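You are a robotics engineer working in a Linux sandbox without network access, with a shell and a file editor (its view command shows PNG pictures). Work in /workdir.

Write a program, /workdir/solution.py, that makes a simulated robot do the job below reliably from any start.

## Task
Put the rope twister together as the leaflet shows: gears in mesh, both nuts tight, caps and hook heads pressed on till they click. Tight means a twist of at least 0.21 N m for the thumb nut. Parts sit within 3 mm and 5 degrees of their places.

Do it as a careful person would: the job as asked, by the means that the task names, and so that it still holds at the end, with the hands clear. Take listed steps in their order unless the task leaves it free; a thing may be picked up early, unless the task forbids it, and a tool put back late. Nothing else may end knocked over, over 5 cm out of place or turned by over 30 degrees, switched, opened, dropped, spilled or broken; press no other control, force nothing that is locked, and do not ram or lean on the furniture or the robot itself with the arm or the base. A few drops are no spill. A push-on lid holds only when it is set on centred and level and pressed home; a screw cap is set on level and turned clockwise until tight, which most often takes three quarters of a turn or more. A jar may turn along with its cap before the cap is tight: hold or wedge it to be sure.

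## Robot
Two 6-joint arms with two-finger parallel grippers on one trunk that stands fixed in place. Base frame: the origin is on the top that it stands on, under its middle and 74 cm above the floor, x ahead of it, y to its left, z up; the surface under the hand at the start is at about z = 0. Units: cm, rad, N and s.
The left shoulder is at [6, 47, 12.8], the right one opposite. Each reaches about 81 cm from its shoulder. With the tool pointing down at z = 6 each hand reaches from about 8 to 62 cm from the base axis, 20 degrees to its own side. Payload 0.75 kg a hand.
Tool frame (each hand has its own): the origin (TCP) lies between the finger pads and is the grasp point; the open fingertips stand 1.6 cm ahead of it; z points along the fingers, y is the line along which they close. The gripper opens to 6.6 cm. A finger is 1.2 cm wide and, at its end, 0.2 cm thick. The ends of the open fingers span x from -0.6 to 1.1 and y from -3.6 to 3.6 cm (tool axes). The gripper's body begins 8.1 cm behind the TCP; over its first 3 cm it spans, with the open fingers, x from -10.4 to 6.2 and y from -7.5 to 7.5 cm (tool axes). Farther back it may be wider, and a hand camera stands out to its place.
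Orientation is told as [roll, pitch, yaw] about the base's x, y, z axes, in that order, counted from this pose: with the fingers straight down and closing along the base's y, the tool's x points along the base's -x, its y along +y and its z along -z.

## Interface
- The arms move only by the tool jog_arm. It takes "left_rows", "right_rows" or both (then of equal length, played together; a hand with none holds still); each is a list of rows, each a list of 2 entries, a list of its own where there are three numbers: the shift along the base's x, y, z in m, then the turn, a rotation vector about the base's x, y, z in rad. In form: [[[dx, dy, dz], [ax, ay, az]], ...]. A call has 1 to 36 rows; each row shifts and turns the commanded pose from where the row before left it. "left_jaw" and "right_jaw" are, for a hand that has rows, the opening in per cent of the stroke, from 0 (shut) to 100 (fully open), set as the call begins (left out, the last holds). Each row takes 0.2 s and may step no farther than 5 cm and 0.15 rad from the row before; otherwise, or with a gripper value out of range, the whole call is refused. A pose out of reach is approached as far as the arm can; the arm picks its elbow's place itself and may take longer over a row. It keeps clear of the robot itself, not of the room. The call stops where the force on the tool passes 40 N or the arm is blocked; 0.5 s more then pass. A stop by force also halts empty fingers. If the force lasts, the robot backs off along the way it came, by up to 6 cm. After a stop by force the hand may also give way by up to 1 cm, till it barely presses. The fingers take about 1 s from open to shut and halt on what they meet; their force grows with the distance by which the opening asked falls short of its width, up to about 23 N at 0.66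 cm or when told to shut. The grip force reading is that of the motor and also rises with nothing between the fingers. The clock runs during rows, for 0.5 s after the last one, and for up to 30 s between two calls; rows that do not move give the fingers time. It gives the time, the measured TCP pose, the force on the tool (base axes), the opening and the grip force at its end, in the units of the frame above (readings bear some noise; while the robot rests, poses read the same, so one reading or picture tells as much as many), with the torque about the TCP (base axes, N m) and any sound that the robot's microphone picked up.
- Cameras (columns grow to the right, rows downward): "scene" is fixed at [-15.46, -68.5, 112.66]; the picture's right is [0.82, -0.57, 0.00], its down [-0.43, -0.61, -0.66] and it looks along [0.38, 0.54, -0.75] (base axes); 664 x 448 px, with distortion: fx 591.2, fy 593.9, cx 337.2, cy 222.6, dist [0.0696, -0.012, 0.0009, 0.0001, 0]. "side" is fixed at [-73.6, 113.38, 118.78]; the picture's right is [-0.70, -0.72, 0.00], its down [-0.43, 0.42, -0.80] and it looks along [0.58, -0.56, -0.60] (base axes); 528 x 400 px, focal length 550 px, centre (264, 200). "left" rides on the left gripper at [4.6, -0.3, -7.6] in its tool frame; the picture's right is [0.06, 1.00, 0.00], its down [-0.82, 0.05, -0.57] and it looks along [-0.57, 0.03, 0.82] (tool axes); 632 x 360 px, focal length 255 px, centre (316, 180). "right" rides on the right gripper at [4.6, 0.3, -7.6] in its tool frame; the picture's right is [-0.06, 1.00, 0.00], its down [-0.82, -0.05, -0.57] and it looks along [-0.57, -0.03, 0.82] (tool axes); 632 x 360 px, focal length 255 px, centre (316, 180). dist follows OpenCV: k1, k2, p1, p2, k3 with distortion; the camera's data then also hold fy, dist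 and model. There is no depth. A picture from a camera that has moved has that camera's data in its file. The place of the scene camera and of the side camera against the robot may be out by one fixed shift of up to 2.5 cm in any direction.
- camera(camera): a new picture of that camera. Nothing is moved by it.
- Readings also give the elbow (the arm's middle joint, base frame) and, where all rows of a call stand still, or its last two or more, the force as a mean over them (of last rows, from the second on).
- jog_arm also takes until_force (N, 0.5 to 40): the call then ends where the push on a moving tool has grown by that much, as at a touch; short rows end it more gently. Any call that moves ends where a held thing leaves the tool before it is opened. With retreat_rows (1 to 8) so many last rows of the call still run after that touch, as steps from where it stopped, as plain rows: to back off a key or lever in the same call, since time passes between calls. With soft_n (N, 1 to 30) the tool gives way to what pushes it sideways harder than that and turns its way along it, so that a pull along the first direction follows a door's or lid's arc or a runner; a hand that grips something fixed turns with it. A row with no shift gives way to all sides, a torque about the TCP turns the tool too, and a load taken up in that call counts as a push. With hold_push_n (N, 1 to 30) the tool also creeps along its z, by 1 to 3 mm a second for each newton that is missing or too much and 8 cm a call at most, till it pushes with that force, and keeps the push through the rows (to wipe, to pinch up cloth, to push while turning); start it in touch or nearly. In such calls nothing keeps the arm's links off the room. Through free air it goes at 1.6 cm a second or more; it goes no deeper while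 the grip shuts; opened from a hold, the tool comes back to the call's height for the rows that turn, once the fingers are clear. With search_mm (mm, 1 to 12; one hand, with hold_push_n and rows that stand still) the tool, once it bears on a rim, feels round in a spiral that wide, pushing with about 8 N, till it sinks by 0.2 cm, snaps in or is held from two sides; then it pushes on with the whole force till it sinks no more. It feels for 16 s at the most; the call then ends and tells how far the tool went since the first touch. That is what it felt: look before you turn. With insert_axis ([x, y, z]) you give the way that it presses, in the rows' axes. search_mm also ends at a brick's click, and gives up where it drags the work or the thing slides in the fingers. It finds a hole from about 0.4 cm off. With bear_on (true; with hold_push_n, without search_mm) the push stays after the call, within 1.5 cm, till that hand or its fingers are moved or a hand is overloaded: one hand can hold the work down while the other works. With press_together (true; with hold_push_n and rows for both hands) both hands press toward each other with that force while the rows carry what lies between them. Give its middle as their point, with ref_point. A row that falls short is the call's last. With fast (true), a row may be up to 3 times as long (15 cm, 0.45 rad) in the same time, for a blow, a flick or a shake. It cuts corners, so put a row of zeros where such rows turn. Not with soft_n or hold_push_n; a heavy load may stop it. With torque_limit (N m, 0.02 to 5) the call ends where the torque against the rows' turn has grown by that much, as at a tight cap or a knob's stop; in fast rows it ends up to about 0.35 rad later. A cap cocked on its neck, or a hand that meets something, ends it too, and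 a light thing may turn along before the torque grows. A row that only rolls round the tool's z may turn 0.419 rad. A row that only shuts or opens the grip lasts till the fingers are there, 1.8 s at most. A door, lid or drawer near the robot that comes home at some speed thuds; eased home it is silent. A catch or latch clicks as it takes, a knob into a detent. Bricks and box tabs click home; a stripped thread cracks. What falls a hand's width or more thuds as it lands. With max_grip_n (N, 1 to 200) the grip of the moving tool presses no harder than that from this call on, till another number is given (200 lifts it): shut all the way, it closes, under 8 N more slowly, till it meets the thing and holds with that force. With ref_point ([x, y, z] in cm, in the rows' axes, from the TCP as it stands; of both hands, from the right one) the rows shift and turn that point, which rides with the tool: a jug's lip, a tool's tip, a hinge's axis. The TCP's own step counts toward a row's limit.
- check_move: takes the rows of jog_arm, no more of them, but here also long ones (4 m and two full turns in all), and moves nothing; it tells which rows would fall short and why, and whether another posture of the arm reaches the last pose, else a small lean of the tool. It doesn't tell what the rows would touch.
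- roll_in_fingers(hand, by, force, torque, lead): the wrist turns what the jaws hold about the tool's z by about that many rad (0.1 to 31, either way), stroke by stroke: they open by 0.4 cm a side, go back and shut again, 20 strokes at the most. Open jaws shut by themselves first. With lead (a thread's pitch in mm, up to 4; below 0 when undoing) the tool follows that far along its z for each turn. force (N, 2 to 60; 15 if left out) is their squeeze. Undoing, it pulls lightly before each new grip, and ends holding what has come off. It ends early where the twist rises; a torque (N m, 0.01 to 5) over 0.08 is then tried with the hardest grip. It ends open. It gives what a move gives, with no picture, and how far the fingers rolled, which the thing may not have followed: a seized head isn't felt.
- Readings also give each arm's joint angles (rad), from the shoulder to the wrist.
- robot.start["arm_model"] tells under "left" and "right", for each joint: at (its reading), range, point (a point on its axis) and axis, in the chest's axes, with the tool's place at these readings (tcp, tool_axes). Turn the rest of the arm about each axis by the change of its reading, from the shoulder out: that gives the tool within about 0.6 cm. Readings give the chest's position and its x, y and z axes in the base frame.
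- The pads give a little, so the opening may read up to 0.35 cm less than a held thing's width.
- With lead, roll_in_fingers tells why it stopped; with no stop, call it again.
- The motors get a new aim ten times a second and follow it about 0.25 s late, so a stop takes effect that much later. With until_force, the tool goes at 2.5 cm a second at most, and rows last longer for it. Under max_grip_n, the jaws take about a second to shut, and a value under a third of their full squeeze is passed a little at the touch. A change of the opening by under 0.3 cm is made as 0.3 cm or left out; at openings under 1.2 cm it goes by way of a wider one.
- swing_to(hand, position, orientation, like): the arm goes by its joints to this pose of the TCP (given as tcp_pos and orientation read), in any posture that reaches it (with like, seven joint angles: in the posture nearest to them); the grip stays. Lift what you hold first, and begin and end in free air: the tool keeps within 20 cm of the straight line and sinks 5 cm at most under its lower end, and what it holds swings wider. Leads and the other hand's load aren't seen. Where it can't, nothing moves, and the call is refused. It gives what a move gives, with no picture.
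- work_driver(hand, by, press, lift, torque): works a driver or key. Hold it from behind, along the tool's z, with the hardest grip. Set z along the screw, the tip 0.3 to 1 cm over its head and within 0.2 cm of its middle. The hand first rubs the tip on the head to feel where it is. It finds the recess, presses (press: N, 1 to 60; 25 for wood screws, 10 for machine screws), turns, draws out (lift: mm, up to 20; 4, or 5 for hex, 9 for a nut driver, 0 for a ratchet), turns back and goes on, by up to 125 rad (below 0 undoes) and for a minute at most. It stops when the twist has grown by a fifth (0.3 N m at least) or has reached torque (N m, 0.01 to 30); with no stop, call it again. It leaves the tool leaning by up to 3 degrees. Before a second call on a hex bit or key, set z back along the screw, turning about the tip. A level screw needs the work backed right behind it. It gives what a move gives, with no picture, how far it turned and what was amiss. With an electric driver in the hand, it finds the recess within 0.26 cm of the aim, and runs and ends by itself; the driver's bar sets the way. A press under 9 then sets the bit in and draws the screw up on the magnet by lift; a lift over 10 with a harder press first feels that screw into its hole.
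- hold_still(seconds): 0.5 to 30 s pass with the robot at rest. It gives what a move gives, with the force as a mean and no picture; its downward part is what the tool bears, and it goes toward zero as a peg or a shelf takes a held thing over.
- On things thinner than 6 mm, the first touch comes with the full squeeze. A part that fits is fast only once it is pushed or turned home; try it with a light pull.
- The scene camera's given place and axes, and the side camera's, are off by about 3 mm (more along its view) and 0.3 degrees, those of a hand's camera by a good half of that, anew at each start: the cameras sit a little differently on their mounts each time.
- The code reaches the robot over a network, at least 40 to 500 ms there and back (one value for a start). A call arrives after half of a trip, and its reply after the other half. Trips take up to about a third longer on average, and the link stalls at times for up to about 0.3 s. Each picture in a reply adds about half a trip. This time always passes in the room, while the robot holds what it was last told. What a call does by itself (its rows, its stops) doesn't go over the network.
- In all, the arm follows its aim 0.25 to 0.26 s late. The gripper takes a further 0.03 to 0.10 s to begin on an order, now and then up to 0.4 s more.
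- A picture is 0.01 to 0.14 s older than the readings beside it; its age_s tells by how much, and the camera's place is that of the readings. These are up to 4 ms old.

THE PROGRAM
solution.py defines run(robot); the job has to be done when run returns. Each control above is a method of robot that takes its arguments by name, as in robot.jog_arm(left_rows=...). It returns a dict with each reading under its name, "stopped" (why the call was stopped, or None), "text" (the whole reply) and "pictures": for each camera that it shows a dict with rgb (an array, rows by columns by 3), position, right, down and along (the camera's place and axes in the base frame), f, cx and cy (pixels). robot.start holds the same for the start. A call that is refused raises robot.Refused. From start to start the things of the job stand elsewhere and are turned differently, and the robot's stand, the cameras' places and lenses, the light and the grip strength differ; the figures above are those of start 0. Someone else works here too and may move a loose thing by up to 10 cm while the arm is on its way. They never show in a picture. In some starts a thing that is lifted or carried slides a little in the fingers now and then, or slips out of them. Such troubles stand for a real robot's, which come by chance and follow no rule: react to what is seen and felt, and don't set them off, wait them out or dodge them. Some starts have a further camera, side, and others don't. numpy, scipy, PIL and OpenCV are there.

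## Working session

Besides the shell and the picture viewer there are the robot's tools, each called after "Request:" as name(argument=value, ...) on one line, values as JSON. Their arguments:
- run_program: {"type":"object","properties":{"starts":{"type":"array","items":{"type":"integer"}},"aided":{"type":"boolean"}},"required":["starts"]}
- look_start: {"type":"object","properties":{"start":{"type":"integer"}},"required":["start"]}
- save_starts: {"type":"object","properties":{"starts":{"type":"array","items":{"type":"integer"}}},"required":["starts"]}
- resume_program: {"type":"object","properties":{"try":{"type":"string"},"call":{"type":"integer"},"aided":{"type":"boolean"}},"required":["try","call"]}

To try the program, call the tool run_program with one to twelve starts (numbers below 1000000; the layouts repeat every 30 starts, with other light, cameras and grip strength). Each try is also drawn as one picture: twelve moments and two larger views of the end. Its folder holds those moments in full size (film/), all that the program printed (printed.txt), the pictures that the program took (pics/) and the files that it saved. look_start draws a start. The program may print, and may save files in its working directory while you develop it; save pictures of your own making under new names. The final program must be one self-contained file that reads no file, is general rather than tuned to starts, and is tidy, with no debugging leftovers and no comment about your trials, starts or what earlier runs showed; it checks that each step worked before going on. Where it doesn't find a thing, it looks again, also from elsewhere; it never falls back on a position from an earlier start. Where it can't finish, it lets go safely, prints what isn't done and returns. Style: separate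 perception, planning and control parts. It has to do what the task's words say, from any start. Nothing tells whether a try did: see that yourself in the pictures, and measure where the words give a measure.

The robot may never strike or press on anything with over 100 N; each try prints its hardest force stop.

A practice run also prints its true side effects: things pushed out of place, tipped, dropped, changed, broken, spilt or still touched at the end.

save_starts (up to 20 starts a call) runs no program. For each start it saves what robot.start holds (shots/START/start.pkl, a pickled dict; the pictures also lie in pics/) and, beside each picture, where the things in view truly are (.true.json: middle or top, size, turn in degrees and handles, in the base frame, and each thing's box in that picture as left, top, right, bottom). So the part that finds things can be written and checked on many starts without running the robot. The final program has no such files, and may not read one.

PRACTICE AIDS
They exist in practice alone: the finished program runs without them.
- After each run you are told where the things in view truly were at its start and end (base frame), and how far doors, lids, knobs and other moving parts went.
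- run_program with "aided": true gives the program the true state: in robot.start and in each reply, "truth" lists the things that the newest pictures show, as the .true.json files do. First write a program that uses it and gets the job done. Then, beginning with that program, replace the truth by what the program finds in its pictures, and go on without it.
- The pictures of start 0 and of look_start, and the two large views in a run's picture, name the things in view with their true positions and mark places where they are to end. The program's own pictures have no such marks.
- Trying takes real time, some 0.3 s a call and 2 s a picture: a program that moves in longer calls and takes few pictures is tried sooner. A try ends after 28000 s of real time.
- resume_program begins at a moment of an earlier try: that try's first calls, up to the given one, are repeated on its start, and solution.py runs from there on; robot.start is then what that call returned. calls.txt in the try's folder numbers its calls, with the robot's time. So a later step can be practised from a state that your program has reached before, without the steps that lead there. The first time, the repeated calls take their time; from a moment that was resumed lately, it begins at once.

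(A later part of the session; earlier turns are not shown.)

```bash
cd /workdir; cat src/h_plan.py
```

```text
# ======================================================================================
# Planning
# ======================================================================================

GRIP_CENTRE = np.array([0.3, 0.0, 1.63])
# Each section of a finger has its z, its thickness, and the x of its back and its front, with a margin near its root.
FINGER_SECTIONS = np.array([[-4.3, 4.2, -2.9, 2.9], [-3.1, 2.45, -2.0, 1.85], [-1.8, 1.85, -1.5, 1.55],
                            [0.0, 0.95, -0.7, 1.15], [1.63, 0.2, -0.2, 1.0]])
HEADINGS = np.arange(24) * np.pi / 12
LEANS = (0.0, 0.2, -0.2, 0.35, -0.35, 0.5, -0.5, 0.62, -0.62, 0.75)
OPENING_MARGIN, NARROW_MARGIN, RELEASE_MARGIN = 1.6, 0.8, 0.7
CRUISING_HEIGHTS, DROOP = (7.5, 10.5, 14.0), 0.25
OPEN_AIR = {"left": (26, 24), "right": (26, -14)}

# A view is the camera's distance and the hand's lean, spin and sideways lean; on the table, a spot comes first.
BASE_VIEWS = {
    "left": [(25, 0.45, 2.2), (22, 0.1, 1.5, 0.2), (21, 0, 0.7, -0.25), (19, 0, 0.6), (25, -0.2, 0),
             (21, 0.3, -0.3, 0.3), (19, 0, -0.6), (22, 0, -1.3), (24, 0.4, -2, -0.2)],
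    "right": [(32, 0.3, 0), (26, 0.5, 0.4, 0.2), (28, 0.8, 1.6), (22, 0.7, 0), (26, 0.6, -0.9, -0.2), (27, 0.9, -2.2)]}
CLOSE_VIEWS = [(23, 0.0, 0.0), (23, 0.25, 2.3), (23, 0.1, -1.4, -0.2), (23, 0.5, 0.7, 0.3), (23, 0.6, -2.3)]
VIEWS_ROUND_BASE = [((0, 2), 31, 0, 0), ((0, -8), 32, 0.4, -2.4)]
TABLE_VIEWS = {
    "left": [((16, 10), 34, 0.4, -2.5), ((10, 29), 32, 0, -2.5), ((24, 44), 34, 0.1, -2.5), ((42, 40), 34, 0.35, -2.5),
             ((38, 42), 32, -0.2, 0), ((20, 22), 32, -0.2, 0), ((46, 16), 34, 0.3, 0)],
    "right": [((14, -8), 34, 0.4, -2.5), ((30, -12), 34, 0.4, -2.5), ((42, -6), 34, 0.7, -2.5),
              ((50, -17), 34, 0.6, -2.5), ((56, -14), 34, 0.3, 0), ((60, -3), 36, 0.5, 0), ((34, -12), 32, 0, 0)]}


@dataclass(frozen=True, eq=False)
class Seat:
    """A part's place on the base, with the heights of its foot over the base's top: when it is
    home, when it meets its pin, and when it has slid on as far as it goes without force."""
    kind: Kind
    place: np.ndarray
    home: float
    entry: float
    rest: float


CENTRE = np.zeros(2)
SEATS = (Seat(CENTRE_GEAR, CENTRE, 0.0, AXLE_HEIGHT, 0.0),
         *(Seat(SMALL_GEAR, pin, 0.0, PIN_HEIGHT, 0.0) for pin in SHORT_PINS),
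         Seat(CRANK_GEAR, CRANK_AXLE, 0.0, AXLE_HEIGHT, 0.0),
         *(Seat(SPACER, stud, 0.0, STUD_HEIGHT, 0.0) for stud in STUDS),
         Seat(HORSESHOE, CENTRE, 1.3, SMALL_GEAR.top, 1.3),
         *(Seat(NUT, stud, 2.3, STUD_HEIGHT, 3.0) for stud in STUDS),
         *(Seat(CAP, axle, 3.5, AXLE_HEIGHT, 3.9) for axle in (CENTRE, CRANK_AXLE)),
         *(Seat(HOOK, pin, 2.75, SMALL_GEAR.top, 3.3) for pin in SHORT_PINS))


def seat_pose(seat, bench, yaw=0.0):
    return upright(*apply(bench.base, [*seat.place, seat.home]), yaw)


def open_seats(bench):
    return [seat for seat in SEATS
            if not (bench.fitted and Thing(seat.kind, seat_pose(seat, bench)).is_among(bench.fitted))]


def hand_pose(position, heading, lean=0.0, spin=0.0, aside=0.0):
    """The fingers point down, lean out along the heading and aside of it, and are spun about their axis."""
    return pose(turn(UP * heading) @ turn([aside, -lean, 0]) @ turn(UP * spin) @ FINGERS_DOWN, position)


PARKS = {"left": hand_pose([28, 40, 22], -0.2), "right": hand_pose([30, -36, 22], 0.4)}
FINGER_VIEWS = {"left": hand_pose([24, 24, 22], -0.9), "right": hand_pose([24, -12, 22], 1.0)}
BASE_SEARCH = [(33, 15, 0), (34, 26, 0), (34, 4, 0), (22, 20, 0), (22, 6, 0)]


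def viewpoint(arm, target, distance, lean, spin, aside=0.0):
    """The tool's pose from which the camera has the target in the free upper part of its picture."""
    mount = arm.calibration.mount()
    rotation = hand_pose(np.zeros(3), bearing(arm.chain.shoulder, target), lean, spin, aside)[:3, :3]
    return pose(rotation, target - rotation @ apply(mount, distance * unit(np.array([0, -0.2, 1]))))


def hold_at(point, spin, lean=0.0, centre=GRIP_CENTRE):
    """The tool's pose, in a part's frame, that has its fingertips at a point of the part."""
    rotation = hand_pose(np.zeros(3), spin, lean)[:3, :3]
    return pose(rotation, point + UP * 0.5 * abs(np.sin(lean)) - rotation @ centre)


def hold_of(kind, spin, lean=0.0):
    """A nut is held on the axis of the wrist, so that the wrist can turn it."""
    return hold_at(kind.grip, spin, lean, GRIP_CENTRE * (kind is not NUT, 1, 1))


def spins_of(kind):
    """The headings of the hand, in a part's frame, at which the fingers can close on it."""
    if kind is CRANK_GEAR:
        return np.array([0, -0.25, 0.25, np.pi, np.pi - 0.25, np.pi + 0.25])
    if kind is NUT:
        return np.pi / 2 + np.arange(10) * np.pi / 5
    return np.array([-np.pi / 2, np.pi / 2]) if kind is HORSESHOE else HEADINGS


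@lru_cache(maxsize=None)
def hand_points(opening):
    """Points on the outside of the fingers and the gripper's body, in the tool's frame."""
    sections = [[np.interp(z, FINGER_SECTIONS[:, 0], column) for column in FINGER_SECTIONS.T]
                for z in np.linspace(*FINGER_SECTIONS[[0, -1], 0], 10)]
    finger = np.array([[x, y, z] for z, thickness, back, front in sections
                       for x in np.linspace(back, front, int(front - back) + 2)
                       for y in np.linspace(0.15 * thickness, thickness, int(thickness) + 2)])
    body = [[x, y, z] for z in (-8.1, -13) for x, reach in ((-10.4, 2.5), (-7, 2.5), (-3, 7.5), (0, 7.5), (3, 7.5))
            for y in (-reach, 0, reach)]
    return np.vstack([*on_fingers(finger, opening), body, [[6.2, y, -7.0] for y in (-1.5, 1.5)]])


class Room:
    """How far points are, sideways, from all that stands on the table and is about as high as they are."""

    HEADROOM = 0.2

    def __init__(self, bench, apart=None):
        heights = bench.ground.copy()
        things = [thing for thing in bench.loose + bench.fitted if thing is not apart]
        for shape, placed in [(BASE, bench.base)] + [(thing.kind.bulk, thing.pose) for thing in things]:
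            for solid in shape.solids:
                corners = apply(placed, np.vstack([np.c_[solid.outline, np.full(len(solid.outline), z)]
                                                   for z in (solid.high, solid.low)]))
                cells = np.rint((corners[:, :2] - TableMap.CORNER) / TableMap.CELL * 16).astype(np.int32)[:, ::-1]
                outline = cells[:len(solid.outline)] if tilt_of(placed) < 0.2 else cv2.convexHull(cells.copy())
                mask = cv2.fillPoly(np.zeros(heights.shape, np.uint8), [np.ascontiguousarray(outline)], 1, shift=4)
                heights = np.maximum(heights, mask * round(corners[:, 2].max(), 1))
        self.levels = np.unique(heights)
        taken = [(heights > level).astype(np.uint8) for level in self.levels]
        self.fields = np.array([np.clip(TableMap.CELL * signed_distance(mask), -9, 9) for mask in taken])

    def at(self, points):
        level = np.searchsorted(self.levels, points[..., 2] - self.HEADROOM, side="right") - 1
        return self.fields[(np.maximum(level, 0), *TableMap.cells(points[..., :2]))]

    def around(self, tool, opening):
        """The least room that the hand has at a pose; its body and its fingers also have to stay off the table."""
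        points = apply(tool, hand_points(round(opening, 1)))
        return min(self.at(points).min(), points[-32:, 2].min() - 1.5, 10 * points[:, 2].min() + 1)


def body_gap(arm, tool):
    """How far the hand's carriage and bracket stay from the ball round the arm's foot that the robot keeps clear."""
    points = [[x, y, -4.3] for x in (-2.5, 2.5) for y in np.linspace(-6.3, 6.3, 7)] + [[-14.0, 0.0, -9.5]]
    return np.linalg.norm(apply(tool, points) - (*arm.calibration.footing(), 4.7), axis=1).min() - 12.1


def strain(arm, tool, room, opening, roll=0.0):
    """How awkward a pose is for an arm that wants its wrist near a roll; infinite if it is impossible."""
    joints = arm.calibration.rough_solve(tool)
    stretch = arm.calibration.stretch(raised(tool, 6))
    space = -1 if joints is None or stretch > 0.985 else room.around(tool, opening)
    if stretch < 0.55:
        space = min(space, 2 * body_gap(arm, tool))
    if space < 0.1:
        return np.inf
    return (2.5 * max(1.3 - space, 0) ** 2 + 20 * max(stretch - 0.93, 0) + 10 * max(0.25 - abs(joints[4]), 0)
            + 0.06 * abs(joints[5] - roll))


def resting(kind, hold, released=False):
    """The pose in which a held part can be set down: as upright as the hand's lean allows, or else on its side.

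    Released, it settles onto its foot or its side."""
    tilt = max(tilt_of(-hold) - (0.63 if hold[2, 0] > 0.3 else 0.76), 0)
    settled = np.pi / 2 * (tilt > kind.steadiness)
    tilt = settled if released else max(tilt, settled)
    return kind.shape.grounded(turn(tilt * unit(np.cross(UP, hold[:3, 2]))))


@lru_cache(maxsize=None)
def pinches(kind):
    """Holds, with their widths and costs, for a part in any posture: across its waist, or end to end."""
    waist = np.r_[kind.grip[:2], (kind.grip[2] + kind.end) / 2 - 0.15]
    holds = [(upright(0, 0, 0, along) @ hand_pose(waist, spin, lean), depth, kind.width, abs(along) + 0.5 * abs(lean))
             for along, spin, lean, depth in product((0, 0.4, -0.4, 0.8, -0.8) if kind is HORSESHOE else (0,),
                                                     HEADINGS if kind is CRANK_GEAR else spins_of(kind),
                                                     np.arange(-21, 22) * np.pi / 24, (0.3, 0.7))]
    if kind in (SPACER, NUT, CAP):
        holds += [(hand_pose(UP * kind.end / 2, spin, aside=aside), depth, kind.end, 1.0)
                  for spin, aside, depth in product(HEADINGS, (-np.pi / 2, np.pi / 2), (0.3, -0.35))]
    found = []
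    for middle, depth, width, cost in holds:
        hold = middle @ upright(*(UP * depth - GRIP_CENTRE))
        rest = resting(kind, hold)
        if tilt_of(rest) < 2 and apply(rest @ hold, hand_points(width))[:, 2].min() > 0.1:
            found.append((hold, width, cost + 2 * tilt_of(rest) + 0.7 - depth))
    return found


@dataclass(eq=False)
class Grasp:
    """A way to pick a part up. With a spot, the part is only brought there, to be picked up again."""
    thing: Thing
    arm: "Arm"
    hold: np.ndarray
    width: float
    opening: float
    cost: float
    spot: np.ndarray = None

    @property
    def tool(self):
        return self.thing.pose @ self.hold

    @property
    def depth(self):
        """How far the fingers come down from a little above the part."""
        return self.thing.top + 1.0 - apply(self.tool, hand_points(self.opening))[:, 2].min()

    @property
    def grazes(self):
        """Whether the hand would meet the part on its way down."""
        points = apply(self.tool, hand_points(self.opening)) + np.arange(0, self.depth, 0.4)[:, None, None] * UP
        return self.thing.kind.bulk.contains(apply(inverse(self.thing.pose), points.reshape(-1, 3)), 0.1)


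def holds_for(thing, leans):
    """The holds that suit a part as it lies, with their widths and costs."""
    kind = thing.kind
    if thing.stands:
        return [(hold_of(kind, spin, lean), kind.width,
                 abs(lean) + 0.3 * (lean < 0) + 2.0 * (kind is CRANK_GEAR and np.cos(spin) < 0))
                for lean in leans for spin in spins_of(kind)]
    return [(hold, width, cost + 0.5 * tilt) for hold, width, cost in pinches(kind)
            if (tilt := tilt_of(-thing.pose @ hold)) < 0.85]


def grasps(thing, arm, room, leans):
    """The ways in which an arm can pick a part up, best first; the fingers open less only where they have to."""
    found = []
    for hold, width, cost in holds_for(thing, leans):
        for margin, risk in ((OPENING_MARGIN, 0.0), (NARROW_MARGIN, 2.5)):
            grasp = Grasp(thing, arm, hold, width, width + margin, cost + risk)
            grasp.cost += strain(arm, grasp.tool, room, grasp.opening)
            if np.isfinite(grasp.cost) and (thing.stands or not grasp.grazes):
                found.append(grasp)
                break
    return sorted(found, key=lambda grasp: grasp.cost)


def plan_spot(kind, arm, hold, start, fitter, bench, room):
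    """The cost and the pose of a free place where an arm can set a part down for the fitting arm."""
    hand, settled = resting(kind, hold) @ hold, resting(kind, hold, released=True)
    xy = TableMap.XY[::4, ::4].reshape(-1, 2)
    space = room.at(np.c_[xy, np.zeros(len(xy))]) - kind.shape.radius - tilt_of(settled)
    away = np.linalg.norm(xy - fitter.chain.shoulder[:2], axis=1)
    own = np.linalg.norm(xy - arm.chain.shoulder[:2], axis=1) - arm.chain.hand_length * np.sin(tilt_of(-hand))
    costs = (0.3 * np.maximum(3.5 - space, 0) ** 2 + 0.015 * np.linalg.norm(xy - start, axis=1)
             + 0.015 * np.linalg.norm(xy - bench.base[:2, 3], axis=1) + 0.1 * np.maximum(np.maximum(away, own) - 50, 0))
    costs[(space < 1.4) | (away > 54.5) | (own > 55) | (away < 22) | ~bench.bare[TableMap.cells(xy)]] = np.inf
    for i in np.argsort(costs)[:min(np.isfinite(costs).sum(), 40)]:
        places = [upright(*xy[i], 0, yaw) for yaw in bearing(arm.chain.shoulder, xy[i]) - heading_of(hand) + HEADINGS]
        strains = [strain(arm, place @ hand, room, kind.width + OPENING_MARGIN) for place in places]
        for j in np.argsort(strains)[:4]:
            onward = grasps(Thing(kind, places[j] @ settled), fitter, room, (0.0,)) if strains[j] < 1.5 else []
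            if onward and onward[0].cost < 1.5 + tilt_of(settled):
                return costs[i] + strains[j] + onward[0].cost, places[j]
    return np.inf, None


def plan_grasp(seat, thing, fitter, helper, bench, shunned):
    """The best way to get a part to its seat, or None. Shunned are the hand's poses that did not work."""
    room, best = Room(bench, thing), None

    def fresh(options):
        return [option for option in options if not any(
            norm(difference(option.tool, tool) * (1, 1, 1, 4, 4, 2)) < 1 for tool in shunned)]
    if thing.stands:
        best = next((option for option in fresh(grasps(thing, fitter, room, (0.0,)))
                     if plan_seating(seat, option.hold, fitter, bench, room) is not None), None)
    if best and best.cost < 1.2:
        return best
    tried = set()
    for option in sorted(fresh(grasps(thing, helper, room, LEANS) + grasps(thing, fitter, room, LEANS)),
                         key=lambda grasp: grasp.cost):
        manner = option.arm, *np.round(option.hold[2, :3], 2)
        if manner not in tried and (best is None or option.cost + 1 < best.cost):
            cost, spot = plan_spot(thing.kind, option.arm, option.hold, thing.xy, fitter, bench, room)
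            if spot is not None and (best is None or option.cost + cost + 1 < best.cost):
                best = replace(option, cost=option.cost + cost + 1, spot=spot)
        tried.add(manner)
    return best


def plan_next(seat, fitter, helper, bench, shunned):
    """The next grasp on the way to filling a seat, or None: parts that have fallen come first, the highest first."""
    for thing in sorted((thing for thing in bench.loose if not thing.stands), key=lambda thing: -thing.middle[2]):
        if grasp := plan_grasp(seat, thing, fitter, helper, bench, shunned):
            return grasp
    options = [plan_grasp(seat, thing, fitter, helper, bench, shunned)
               for thing in bench.loose if thing.kind is seat.kind and thing.stands]
    return min(filter(None, options), key=lambda option: option.cost, default=None)


def plan_escape(thing, arm, room):
    """The shift that gets a part out from under the rim of an arm's foot before it is lifted."""
    outline = apply(thing.pose, [(*xy, 0) for solid in thing.kind.shape.solids for xy in solid.outline])
    away = outline[:, :2] - arm.calibration.footing()
    nearest = away[np.argmin(np.linalg.norm(away, axis=1))]
    if norm(nearest) > FOOT_RIM:
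        return np.zeros(3)
    shifts = [np.r_[polar((FOOT_RIM + 0.5 - norm(nearest)) / np.cos(aside), bearing((0, 0), nearest) + aside), 0]
              for aside in (0, 0.4, -0.4, 0.8, -0.8)]
    return max(shifts, key=lambda shift: min(room.at(outline + shift).min(), 0.5))


def seat_yaws(seat, bench):
    """The yaws at which a part may go onto its seat: in mesh, and with the crank out of the way."""
    kind, along = seat.kind, yaw_of(bench.base)
    if kind is HORSESHOE:
        return [along + np.pi]
    if not kind.teeth or kind is CENTRE_GEAR:
        return HEADINGS
    centre_gear = bench.fitted_one(CENTRE_GEAR)
    towards = bearing(centre_gear.xy, apply(bench.base, [*seat.place, 0]))
    rolled = CENTRE_GEAR.teeth / kind.teeth * (yaw_of(centre_gear.pose) - towards)
    yaws = towards + np.pi - rolled + (np.arange(kind.teeth) + 0.5) * 2 * np.pi / kind.teeth
    return yaws[np.abs(wrap(yaws - along)) < 0.45] if kind is CRANK_GEAR else yaws


def plan_seating(seat, hold, arm, bench, room):
    """The pose on its seat for a part that is held in this way, or None."""
    targets = [seat_pose(seat, bench, yaw) for yaw in seat_yaws(seat, bench)]
    roll = 2.5 if seat.kind is NUT else 0.0
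    opening = seat.kind.width + RELEASE_MARGIN
    strains = [strain(arm, raised(target, 0.3) @ hold, room, opening, roll) for target in targets]
    return targets[np.argmin(strains)] if np.isfinite(min(strains)) else None


def plan_hover(seat, height, arm, bench, room, opening, headings=HEADINGS, roll=0.0):
    """The easiest upright pose of the hand with its fingertips at a height over a part's foot when it is home."""
    tools = [seat_pose(seat, bench) @ hold_at(UP * height, heading) for heading in headings]
    return min(tools, key=lambda tool: strain(arm, tool, room, opening, roll))


def pulled_in(arm, tool):
    """A pose, moved towards the arm's shoulder as far as is needed to reach it."""
    step = upright(*polar(0.5, bearing(tool[:3, 3], arm.chain.shoulder)))
    for _ in range(60):
        if arm.calibration.stretch(tool) < 0.985:
            break
        tool = step @ tool
    return tool


def plan_route(arm, goal, room):
    """The poses that lead to a goal over all that stands on the table, with what the hand holds."""
    points, shoulder = hand_points(round(arm.opening, 1)), arm.chain.shoulder
    if arm.load:
        radius = arm.load.kind.shape.radius
        rim = np.c_[polar(radius, HEADINGS), np.full(len(HEADINGS), -DROOP * radius)]
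        points = np.vstack([points, apply(arm.load.pose, np.vstack([rim, UP * arm.load.kind.top]))])

    def lifted(tool, height):
        return pulled_in(arm, raised(tool, max(height - apply(tool, points)[:, 2].min(), 0)))

    def swung(tool):
        swing = bearing(shoulder, OPEN_AIR[arm.hand]) - bearing(shoulder, tool[:3, 3])
        return pose(turn(UP * swing) @ tool[:3, :3], (*OPEN_AIR[arm.hand], tool[2, 3]))

    def clearance(route):
        corners = [arm.calibration.solve(tool) for tool in route]
        if any(joints is None for joints in corners):
            return -np.inf
        tools = [arm.calibration.tool(a + share * (b - a))
                 for a, b in zip(corners, corners[1:]) for share in np.linspace(0.05, 0.95, 14)]
        return min(room.at(apply(tool, points) - UP).min() for tool in tools)

    tried = []
    for detour in (False, True):
        for height in CRUISING_HEIGHTS:
            first, last = lifted(arm.tool, height), lifted(goal, height)
            route = [first] + [swung(first), swung(last)] * detour + [last]
            tried.append((clearance(route), route + [goal]))
            if tried[-1][0] > 1.5:
                return tried[-1][1]
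    return max(tried, key=lambda trial: trial[0])[1]


def view_poses(arm, views, room):
    poses = [pulled_in(arm, viewpoint(arm, *view)) for view in views]
    return [tool for tool in poses if arm.calibration.solve(tool) is not None and room.around(tool, 6.6) > 1.5]


def close_poses(arm, point, room):
    """Poses from which an arm's camera sees a point from several sides."""
    return view_poses(arm, [(point, *view) for view in CLOSE_VIEWS], room)


def survey_poses(arm, bench, room, round_number):
    """The poses from which an arm's camera sees its share of the table; they differ from round to round."""
    shift = polar(3.5 * (round_number > 0), 2.4 * round_number)
    views = TABLE_VIEWS[arm.hand]
    if arm.hand == "left":
        views = [(bench.base[:2, 3] + offset, *view) for offset, *view in VIEWS_ROUND_BASE] + views
    return view_poses(arm, [(np.r_[xy + shift, 0], *view) for xy, *view in views], room)
```

```bash
cd /workdir; cat src/m_arm.py src/g_watch.py; cat tools/tracing.py
```

```text
# ======================================================================================
# Control: one arm
# ======================================================================================

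class Trouble(Exception):
    """A step did not work out."""


class Arm:
    """Moves one arm to true poses and takes its pictures.

    Friction leaves each joint short of its command by up to its slack. Fine moves therefore end
    with a run-in that turns every joint the same way each time, so that what remains repeats."""

    SLACK, SLACK_PER_LOAD = np.array([0.004, 0.012, 0.009, 0.010, -0.007, 0.006]), 0.001
    LEAST_TURN = np.array([0.005, 0.035, 0.015, 0.014, 0.015, 0.012])
    RUN_IN = np.array([0.0, 0.2, 0.5, 0.9, 1.3, 1.7, 2.1])
    LIFTING = np.array([False, True, True, False, True, False])
    STROKE = 6.6

    def __init__(self, robot, hand):
        self.robot, self.hand = robot, hand
        self.chain = Chain(robot.start, hand)
        self.calibration = Calibration(self.chain, hand)
        self.load, self.clicked = None, False
        self.note(robot.start)
        self.command = self.joints

    def note(self, reply):
        self.reply = reply
        self.joints = self.chain.read(reply, self.hand)
        self.opening = reply[self.hand + "_opening"]
        self.clicked |= bool(re.search("heard:.*(snap|click)", reply["text"]))
        return reply

    @property
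    def tool(self):
        return self.calibration.tool(self.joints)

    def solve(self, goal):
        joints = self.calibration.solve(goal)
        if joints is None:
            raise Trouble(f"the {self.hand} arm cannot reach {np.round(goal[:3, 3])}")
        return joints

    def look(self):
        picture = Picture(self.robot.camera(camera=self.hand)["pictures"][self.hand], self.opening)
        picture.joints = self.joints
        self.calibration.locate(picture)
        return picture

    def play(self, path, opening=None, **options):
        """Commands the path's joints, one row each. Returns why the arm was stopped, or None."""
        if opening is not None:
            options[self.hand + "_jaw"] = float(np.clip(100 * opening / self.STROKE, 0, 100))
        for first in range(0, len(path), 36):
            tools = [self.chain.tool(joints) for joints in [self.command, *path[first:first + 36]]]
            steps = [difference(after, before) for before, after in zip(tools, tools[1:])]
            options[self.hand + "_rows"] = [[(step[:3] / 100).tolist(), step[3:].tolist()] for step in steps]
            try:
                stopped = self.note(self.robot.jog_arm(**options))["stopped"]
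            except self.robot.Refused as refusal:
                raise Trouble(f"a move of the {self.hand} arm was refused") from refusal
            short = stopped or "out of reach" in self.reply["text"]
            self.command = self.joints if short else path[first:first + 36][-1]
            if stopped:
                return stopped
        return None

    def paced(self, waypoints, pace):
        """Rows through the waypoints, no longer than the pace, that start and end gently."""
        corners = np.array([self.command, *waypoints])
        share = np.linspace(0, 1, 9)[1:, None]
        fine = np.vstack([corners[:1]] + [a + share * (b - a) for a, b in zip(corners, corners[1:])])
        tools = [self.chain.tool(joints) for joints in fine]
        steps = np.array([difference(after, before) for before, after in zip(tools, tools[1:])])
        lengths = np.maximum(np.linalg.norm(steps[:, :3], axis=1), 32 * np.linalg.norm(steps[:, 3:], axis=1))
        run = np.r_[0, np.cumsum(lengths + 1e-9)]
        count = int(run[-1] / pace) + 2
        rate = np.r_[0.5, np.ones(count - 1), 0.5]
        at = np.cumsum(rate) / rate.sum() * run[-1]
        return list(np.stack([np.interp(at, run, column) for column in fine.T], axis=1))

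    def travel(self, goals, pace=4.0, opening=None):
        """Goes through the poses, to within a centimetre or so."""
        waypoints = [self.solve(goal) for goal in goals]
        if self.play(self.paced(waypoints, pace), opening):
            raise Trouble(f"the {self.hand} arm was stopped on its way")
        self.command = self.near_joints(3.0)

    def near_joints(self, share):
        """The command, but no farther from the joints than a share of their slack."""
        reach = share * np.abs(self.slack(self.joints))
        return np.clip(self.command, self.joints - reach, self.joints + reach)

    def slack(self, joints):
        """How far each joint's command leads it in a run-in: as when the tool sinks, and so that swerves cancel."""
        motion, slack = self.chain.motion(joints), self.SLACK.copy()
        slack[1] += self.SLACK_PER_LOAD * self.chain.loads(joints)[0][1]
        slack[3] *= -1 if motion[:3, 0] @ motion[:3, 3] > 0 else 1
        return slack

    def line(self, start, offsets, joints):
        """The joints for the tool's pose moved by each offset in turn; they stay where it is out of reach."""
        path = [joints]
        for offset in offsets:
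            found = self.chain.solve(upright(*offset) @ start, path[-1], self.calibration.tool)
            path.append(path[-1] if found is None else found)
        return np.array(path[1:])

    def run_in(self, goal):
        joints = self.solve(goal)
        slack, path = self.slack(joints), self.line(goal, self.RUN_IN[:, None] * UP, joints)
        swerve = np.sign(slack) * np.clip(self.LEAST_TURN - np.sign(slack) * (path[0] - path[-1]), 0, 0.05)
        path -= swerve * np.clip(2 * self.RUN_IN / self.RUN_IN[-1] - 0.6, 0, 1)[:, None]
        if self.play(self.paced([path[-1] - slack], 2.0) + list(path[::-1] + slack)):
            raise Trouble(f"the {self.hand} arm was stopped near its goal")
        self.command = self.joints + slack

    def miss(self, goal):
        error = difference(goal, self.tool)
        return max(norm(error[:2]), abs(error[2]) / 2, 6 * norm(error[3:]))

    def settle(self, goal, tolerance):
        for _ in range(4):
            self.run_in(goal)
            if self.miss(goal) < tolerance:
                return

    def sink(self, depth, pace=0.35, **options):
        """Goes on straight down after a run-in. Returns why the arm was stopped, or None."""
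        slack = self.slack(self.joints)
        steps = np.linspace(0, depth, int(depth / pace) + 2)[1:]
        joints = self.command - slack
        return self.play(self.line(self.calibration.tool(joints), -steps[:, None] * UP, joints) + slack, **options)

    def descend(self, goal):
        """Sinks to a goal's height, with one more step if friction kept the hand short of it."""
        stopped = self.sink(self.tool[2, 3] - goal[2, 3], 0.6)
        short = self.tool[2, 3] - goal[2, 3]
        return self.sink(short) if not stopped and 0.15 < short < 1.0 else stopped

    def rise(self, height, pace=1.2):
        """Goes straight up from where the tool is, first taking up the slack of the joints that reverse."""
        slack = -self.slack(self.joints) * self.LIFTING
        steps = np.linspace(0, height, int(height / pace) + 2)
        if self.play(self.line(self.tool, steps[:, None] * UP, self.joints) + slack):
            raise Trouble(f"the {self.hand} arm was stopped as it rose")

    def glide(self, shift):
        """Goes slowly sideways from where the tool is."""
        path = self.line(self.tool, np.linspace(0, 1, int(norm(shift) / 0.3) + 2)[:, None] * shift, self.joints)
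        if self.play(path + np.sign(path[-1] - path[0]) * np.abs(self.slack(self.joints))):
            raise Trouble(f"the {self.hand} arm was stopped as it moved aside")

    def grip(self, opening):
        self.play([self.command], opening)

    def relax(self):
        """Stops pushing on whatever the hand bears against."""
        self.play(self.paced([self.near_joints(1.0)], 4.0))

    def roll(self, angle, pace, **options):
        """Turns the last joint alone to an angle. Returns why the arm was stopped, or None."""
        angles = np.linspace(self.command[5], angle, int(abs(angle - self.command[5]) / pace) + 2)[1:]
        return self.play([np.r_[self.command[:5], a] for a in angles], **options)

    @property
    def twist(self):
        """The torque with which the hand turns something clockwise."""
        return -np.dot(self.reply[self.hand + "_moment"], self.tool[:3, 2])

    @property
    def push(self):
        return -np.dot(self.reply[self.hand + "_force"], self.tool[:3, 2])

    @property
    def held(self):
        """The pose of the part in the fingers."""
        return self.tool @ self.load.pose

    def holds(self, width):
        return -0.4 < self.opening - width < 0.2


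def turned_like(kind, placed, other):
    """Of the poses in which a part looks the same, the one that is turned most like another."""
    change = yaw_of(inverse(placed) @ other)
    return placed @ upright(0, 0, 0, change - (wrap(change, kind.period) if kind.period else 0))


def find_again(thing, picture, reach, blockers):
    """Updates the pose of a part that lies about where it lay. Returns whether it is there."""
    yaws = yaw_trials(thing.kind) if reach > 1 else [0.0]
    found = search_near(thing.kind, picture, thing.pose, reach, yaws, blockers)
    if found is None or found[0].support < (0.6 if reach > 1 else 0.5 if thing.stands else 0.35):
        return False
    thing.pose = turned_like(thing.kind, found[1], thing.pose)
    return True


def pinched(thing, tool, picture):
    """The pose of a part that the fingers have just closed on, and so pushed to their middle."""
    kind = thing.kind
    aside = apply(inverse(tool) @ thing.pose, [*kind.grip[:2], kind.end / 2])[1] * tool[:2, 1]
    yaws = yaw_trials(kind) if kind is NUT else [0]
    guesses = [upright(*-aside) @ thing.pose @ upright(0, 0, 0, yaw) for yaw in yaws]
    fits = [fit_pose(kind, [picture], guess, (0.2, 0.2, 0.03, 0.003, 0.003, 0.06), (6, 4, 3, 2, 1.5, 1.5))
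            for guess in guesses]
    return max(fits, key=lambda found: found[0].support)[1]


class Load:
    """A part in the fingers, with its pose in the tool's frame.

    Only changes in how it looks are believed, so that flaws of its model cancel."""

    GIVE = np.array([0.2, 0.03, 0.2, 0.015, 0.06, 0.04])
    CHANCE_EDGES = 8

    def __init__(self, kind, width, held, picture, mount):
        self.kind, self.width, self.pose, self.mount = kind, width, held, mount
        self.amount, self.look = self.fit(picture, held, (6, 4, 3, 2, 1.5, 1.5))

    @property
    def precarious(self):
        """Whether the part has slid so far that the fingertips hold it by its very end."""
        left = self.kind.end - apply(inverse(self.pose), GRIP_CENTRE)[2]
        return tilt_of(-self.pose) < 0.85 and left < 0.42 * (self.kind.end - self.kind.grip[2])

    @staticmethod
    def moved(held, step):
        """A pose after a shift and a turn about the place where the fingers pinch."""
        pinch = upright(*(GRIP_CENTRE - UP * 0.5))
        return pinch @ nudge(step) @ inverse(pinch) @ held

    def fit(self, picture, held, reaches):
        view = picture, self.kind.shape, lambda x: inverse(self.mount) @ self.moved(held, x), ()
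        fit = fit_edges([view], np.zeros(6), self.GIVE, reaches)
        return fit.amount, self.moved(held, fit.x)

    def search(self, picture):
        """Fits from the likeliest of the poses to which the part may have slid, swung and spun."""
        spins, grip = wrap(np.array(yaw_trials(self.kind)), self.kind.period or 1), upright(*self.kind.grip)
        spun = [self.look @ grip @ upright(0, 0, 0, spin) @ inverse(grip) for spin in spins[np.abs(spins) < 0.65]]
        trials = [inverse(self.mount) @ self.moved(held, [0, 0, slide, 0, pivot, 0]) for held in spun
                  for slide in np.arange(-0.4, 1.7, 0.4) for pivot in np.linspace(-0.45, 0.45, 7)]
        return [self.fit(picture, self.mount @ to_camera, (6, 4, 3, 2, 1.5, 1.5))
                for _, to_camera in sweep(picture, self.kind.shape, trials, 14, 2)[:12]]

    def follow(self, picture):
        """Updates the pose from a new picture. Returns whether the part is still to be seen."""
        amount, look = self.fit(picture, self.look, (4, 3, 2, 1.5, 1.5))
        if amount < 0.72 * self.amount:
            better = [trial for trial in self.search(picture) if trial[0] > 1.15 * amount + self.CHANCE_EDGES]
            amount, look = max(better, default=(amount, look), key=lambda trial: trial[0] * (
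                1 - 0.3 * norm(difference(trial[1], self.look) * (0.2, 1, 0.2, 2, 1, 0.5))))
        if amount < 0.68 * self.amount - self.CHANCE_EDGES:
            return False
        self.pose, self.look = look @ inverse(self.look) @ self.pose, look
        return True


def follow_turn(gear, picture, load, bench):
    """Updates the yaw of a fitted gear."""
    def blockers(view):
        return bench.blockers(view, gear) + [(load.kind.shape, inverse(load.mount) @ load.pose)]
    fits = [fit_pose(gear.kind, [picture], gear.pose @ upright(0, 0, 0, share * gear.kind.period),
                     (0.03, 0.03, 0.03, 0.003, 0.003, 0.05), (3, 2, 1.5), blockers) for share in (0, -0.25, 0.25, 0.5)]
    fit, seen = max(fits, key=lambda found: found[0].support)
    if fit.support > 0.6 and fit.amount > 25:
        gear.pose = upright(*gear.pose[:3, 3], yaw_of(seen))


def sees_from_above(arm, kind, placed):
    """Whether a hand is close above a part's grip, where its camera has the part in view."""
    x, y, z = apply(inverse(arm.tool), apply(placed, [0, 0, kind.grip[2]]))
    return np.hypot(x, y) < 1 + norm(kind.grip[:2]) and 5 < z < 12 and arm.opening > kind.width - 0.6


def find_on_pin(kind, picture, lowest, span, blockers):
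    """The pose of a part that sits on a pin, up to span above its lowest place there, or None."""
    trials = [inverse(picture.pose) @ raised(lowest, height) @ upright(0, 0, 0, yaw)
              for height in np.arange(0, span + 0.3, 0.3) for yaw in yaw_trials(kind)]
    fits = []
    for _, to_camera in sweep(picture, kind.shape, trials, 2, 1, blockers(picture))[:4]:
        seen = picture.pose @ to_camera
        guess = upright(*lowest[:2, 3], seen[2, 3], yaw_of(seen))
        fits.append(fit_pose(kind, [picture], guess, (0.02, 0.02, 0.3, 0.01, 0.01, 0.1), (3, 2, 1.5, 1.5), blockers))
    fit, seen = max(fits, key=lambda found: found[0].support, default=(None, None))
    return seen if fit is not None and fit.support > 0.55 else None


def shows_on_pin(kind, pictures, lowest, span, blockers):
    return sum(find_on_pin(kind, picture, lowest, span, blockers) is not None for picture in pictures) >= 2


def knocked_gears(pictures, bench):
    """The small gears that are no longer on their short pins; under the horseshoe plate they cannot leave them."""
    if any(thing.kind is HORSESHOE for thing in bench.fitted):
        return []
    return [gear for gear in bench.fitted if gear.kind is SMALL_GEAR
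            and not shows_on_pin(SMALL_GEAR, pictures, gear.pose, 0, lambda picture: bench.blockers(picture, gear))]


def loop_yaw(picture, head):
    """The yaw of the loop on a hook head that stands at a pose."""
    trials = [inverse(picture.pose) @ head @ upright(0, 0, 0, yaw) for yaw in np.arange(16) * np.pi / 16]
    return yaw_of(picture.pose @ sweep(picture, Wire(), trials, 3)[0][1])
from harness import *
import functools
TN={'spacer':'plate spacer'}
def fmt(T): return '[%.2f %.2f %.2f] yaw %.0f tilt %.1f'%(*T[:3,3],np.degrees(yaw_of(T)),np.degrees(tilt_of(T)))
def mm(e): return '(%s|%s)'%(' '.join('%.1f'%(10*v) for v in e[:3]),' '.join('%.0f'%(1e3*v) for v in e[3:]))
def route_note(S,arm,route,room):
    J=[arm.joints]+[arm.calibration.solve(t) for t in route]
    if any(j is None for j in J): return S('  route unreachable')
    P=hand_points(round(arm.opening,1)); c=[min(room.at(apply(arm.calibration.tool(a+k*(b-a)),P)).min() for k in np.linspace(0,1,10)) for a,b in zip(J,J[1:])]
    if min(c)<0.3: S('  route clearance',np.round(c,1))
def instrument(R):
    def truth(kind,T):
        c=[t for t in (R.truth or []) if t['name']==TN.get(kind.name,kind.name)]
        if not c: return ''
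        t=min(c,key=lambda t:norm(np.array(t['centre'][:2])-T[:2,3])); return 'TRUE %s yaw %s tilt %s'%(t['centre'],t.get('yaw'),t.get('tilt'))
    def wrap_(owner,name,after=None,before=None):
        f=owner[name] if isinstance(owner,dict) else getattr(owner,name)
        @functools.wraps(f)
        def g(*a,**k):
            b=before(*a,**k) if before else None
            r=f(*a,**k)
            if after: after(r,b,*a,**k)
            return r
        if isinstance(owner,dict): owner[name]=g
        else: setattr(owner,name,g)
    G=vars(core); S=R.say; R.events=[]; R.sup=R.sup2=R.peek=0
    def ev(tag,**k): R.events.append(dict(tag=tag,n=R.n,truth=R.truth,**k))
    def tinit(s,*a): Exception.__init__(s,*a); S('!! TROUBLE',*a)
    Trouble.__init__=tinit
    wrap_(G,'search_near',after=lambda r,b,*a,**k:setattr(R,'sup',r[0].support if r else 0))
    wrap_(G,'find_again',before=lambda t,*a:t.pose,after=lambda r,b,t,p,*a:(S('  again',r,'%.2f'%R.sup,fmt(t.pose),mm(difference(t.pose,b)),truth(t.kind,t.pose)),ev('again',kind=t.kind.name,pose=t.pose,ok=r)))
    wrap_(G,'pinched',after=lambda r,b,t,tool,p:(S('  pinched',mm(difference(r,t.pose))),ev('pinched',kind=t.kind.name,pose=r,before=t.pose,tool=tool)))
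    wrap_(Load,'__init__',after=lambda r,b,s,*a:S('  load %.0f'%s.amount,s.pose[:3,3].round(2),'bias',mm(difference(s.look,s.pose))))
    wrap_(Load,'fit',after=lambda r,b,s,*a:setattr(R,'sup',r[0]))
    wrap_(Load,'follow',before=lambda s,p:s.pose,after=lambda r,b,s,p:(S('  follow',r,'%.2f'%(R.sup/s.amount),mm(difference(s.pose,b)),fmt(p.pose@inverse(s.mount)@s.pose),truth(s.kind,p.pose@inverse(s.mount)@s.pose)),ev('follow',kind=s.kind.name,pose=p.pose@inverse(s.mount)@s.pose,ok=r)))
    wrap_(Bench,'sight_base',before=lambda s,c,p,*a:p.pose,after=lambda r,b,s,c,p,*a:r and S('  sight',p.hand[0],mm(difference(p.pose,b))))
    wrap_(Bench,'take_stock',after=lambda r,b,s,*a:S('STOCK missing',{k.name:n for k,n in s.missing().items() if n},'leaflet',s.leaflet is not None and s.leaflet[:2,3],' '.join('%s%s'%(t.kind.name[:2],t.xy.round().astype(int)) for t in s.loose)))
    wrap_(Handler,'pick',before=lambda s,g:S('PICK',g.thing.kind.name,g.arm.hand,fmt(g.thing.pose),'lean %.2f wt %.2f op %.1f cost %.1f'%(tilt_of(-g.hold),tilt_of(-g.tool),g.opening-g.thing.kind.width,g.cost),'' if g.spot is None else 'spot '+fmt(g.spot)))
    wrap_(Handler,'set_down',before=lambda s,a,spot:S('SETDOWN',fmt(spot)))
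    wrap_(Assembler,'line_up',after=lambda r,b,s,seat,t,f:S('  lined',f,mm(difference(s.fitter.held,raised(r,seat.entry-seat.home+.5)))) or setattr(R,'target',r))
    wrap_(Assembler,'lower',after=lambda r,b,s,seat:S('LOWER',seat.kind.name,r,'h %.2f'%(s.height()-seat.rest),mm(difference(s.fitter.held,R.target))))
    wrap_(Assembler,'press',after=lambda r,b,s:S('PRESS',r,s.fitter.reply['left_force']))
    wrap_(G,'loop_yaw',after=lambda r,b,p,h:S('  wire %.0f'%np.degrees(r),truth(HOOK,h)))
    def rolled(r,b,s,*a,**k):
        S('  roll J6 %.2f twist %.2f op %.2f'%(s.joints[5],s.twist,s.opening),'lag %.0f'%(1e3*(s.command[5]-s.joints[5])))
        if getattr(R,'peek',0) and (r or abs(a[1])<.1): R.camera(camera='scene'); S('    ',truth(NUT,s.tool))
    wrap_(Arm,'roll',after=rolled)
    wrap_(Assembler,'tighten',after=lambda r,b,s:S('TIGHTEN',r))
    wrap_(G,'fit_pose',after=lambda r,b,*a,**k:setattr(R,'sup2',max(getattr(R,'sup2',0),r[0].support)))
    wrap_(G,'fit_pose',after=lambda r,b,k,pics,g,spread,*a,**kw:len(pics)>1 and spread[3]<.1 and S('  down',k.name,'%.2f'%r[0].support))
    wrap_(G,'find_on_pin',before=lambda *a:setattr(R,'sup2',0))
    wrap_(Arm,'run_in',after=lambda r,b,s,g:S('   miss',mm(difference(s.tool,g)),'%.2f'%s.calibration.stretch(g)))
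    wrap_(Arm,'descend',after=lambda r,b,s,g:S('   descended',mm(difference(s.tool,g)),'%.2f'%s.calibration.stretch(g)))
    wrap_(Assembler,'inspect',after=lambda r,b,s,seat:(S('INSPECT',seat.kind.name,'none' if r[0] is None else 'h %.2f tilt %.1f'%(r[0][2,3]-BASE_TOP-seat.home,np.degrees(tilt_of(r[0]))),'%.2f'%R.sup2,truth(seat.kind,seat_pose(seat,s.bench))),ev('inspect',kind=seat.kind.name,pose=r[0],base=s.bench.base,seat=SEATS.index(seat))))
    wrap_(StraySearch,'find',after=lambda r,b,s,k,*a:S('  find',k.name,'%.1f %.2f'%(r.evidence,r.sureness),fmt(r.thing.pose),truth(k,r.thing.pose)))
    wrap_(Handler,'confirm',before=lambda s,t:S('CONFIRM',t.kind.name,t.xy.round(1)))
    wrap_(G,'plan_route',after=lambda r,b,arm,goal,room:route_note(S,arm,r,room))
    wrap_(Handler,'examine',before=lambda s,xy:S('EXAMINE',xy.round(1)))
    wrap_(Handler,'search',before=lambda s:(checkpoint(s,R,'search'),S('SEARCH')),after=lambda r,b,s:S('SEARCHED missing',[k.name for k in s.bench.missing()],'strays',[(t.kind.name,fmt(t.pose)) for t in s.bench.loose if not t.stands],'outdated',s.outdated))
    wrap_(Bench,'strange_spots',after=lambda r,b,s:S('  strange',' '.join('%s%s'%(xy.round().astype(int),'*'*int(s.backdrop[TableMap.cells(xy)])) for xy in r[:8])))
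    wrap_(G,'shows_on_pin',after=lambda r,b,k,*a:S('  on pin',k.name,r))
    wrap_(Assembler,'fill',after=lambda r,b,s,seat:checkpoint(s,R,'filled %d %s'%(len(s.bench.fitted),seat.kind.name)))
    wrap_(Assembler,'prepare',after=lambda r,b,s:checkpoint(s,R,'prepared'))
def sabotage(R,count):
    start=int(os.getcwd().split('start')[-1]); rng=np.random.default_rng(start); S=R.say
    plan={SEATS[i]:rng.choice(['over','over','tipped','carry']) for i in rng.choice(len(core.SEATS),count,replace=False)}
    S('SABOTAGE',[(SEATS.index(k),str(v)) for k,v in plan.items()]); aim=Assembler.aim
    def aim2(a,seat,former=None):
        target=aim(a,seat,former); how=former is None and plan.pop(seat,None); arm=a.fitter
        if how=='over':
            goal=upright(*polar(rng.uniform(.2,2.5),rng.uniform(0,7)),seat.entry-seat.home+rng.uniform(1,3.6))@target@inverse(arm.load.pose)
            a.move(arm,raised(goal,1)); arm.run_in(goal); arm.grip(arm.opening+.5)
        elif how:
            arm.rise(rng.uniform(2,4)); d=polar(10,bearing(arm.tool[:2,3],(24,24))+rng.normal(0,.5))
            with suppress(Trouble):
                if how=='tipped': arm.travel([arm.tool@nudge(np.r_[0,0,0,0,rng.choice([-.6,.6]),0])])
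            arm.play(arm.paced([arm.solve(pulled_in(arm,upright(*d,3)@arm.tool))],4.0),arm.opening+.5)
        if how:
            arm.rise(3); arm.grip(0); R.camera(camera='scene'); S('DROP',how,seat.kind.name,[(t['centre'],t.get('tilt')) for t in R.truth or [] if t['name']==TN.get(seat.kind.name,seat.kind.name)])
        return target
    Assembler.aim=aim2
def traced(resume=None,peek=0,upto=None,drops=0,mid=0):
    def go(robot):
        def main(R):
            instrument(R); R.peek=peek
            if upto: core.SEATS=SEATS[:upto]
            if drops: sabotage(R,drops)
            if mid: midroute(R,mid)
            if resume:
                a=undump('/workdir/runs/%s/ck/%d.pkl'%resume,R)
                Assembler.__init__=lambda s,robot:s.__dict__.update(a.__dict__)
                Assembler.prepare=lambda s:None
            try: core.run(R)
            finally: pickle.dump(R.events,open('events.pkl','wb'))
        guarded(main,robot,resume[1] if resume else 0)
    return go
def midroute(R,count,pool=19):
    """Opens the fingers somewhere on the way in `count` of the loaded travels."""
    start=int(os.getcwd().split('start')[-1]); rng=np.random.default_rng(start); S=R.say
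    chosen=set(rng.choice(pool,count,replace=False).tolist()); S('SABOTAGE travels',sorted(chosen)); travel=Arm.travel; n=[0]
    def travel2(arm,goals,pace=4.0,opening=None):
        if arm.load: n[0]+=1
        if not arm.load or n[0]-1 not in chosen: return travel(arm,goals,pace,opening)
        path=arm.paced([arm.solve(g) for g in goals],pace); k=max(1,int(rng.uniform(.15,1.0)*(len(path)-2)))
        arm.play(path[:k]); arm.play(path[k:k+2],arm.opening+.6); kind=arm.load.kind
        arm.rise(1.5); arm.grip(0); R.camera(camera='scene')
        S('DROP',arm.hand,'%d/%d'%(k,len(path)),kind.name,[(t['centre'],t.get('tilt')) for t in R.truth or [] if t['name']==TN.get(kind.name,kind.name)])
        raise Trouble('dropped')
    Arm.travel=travel2
```

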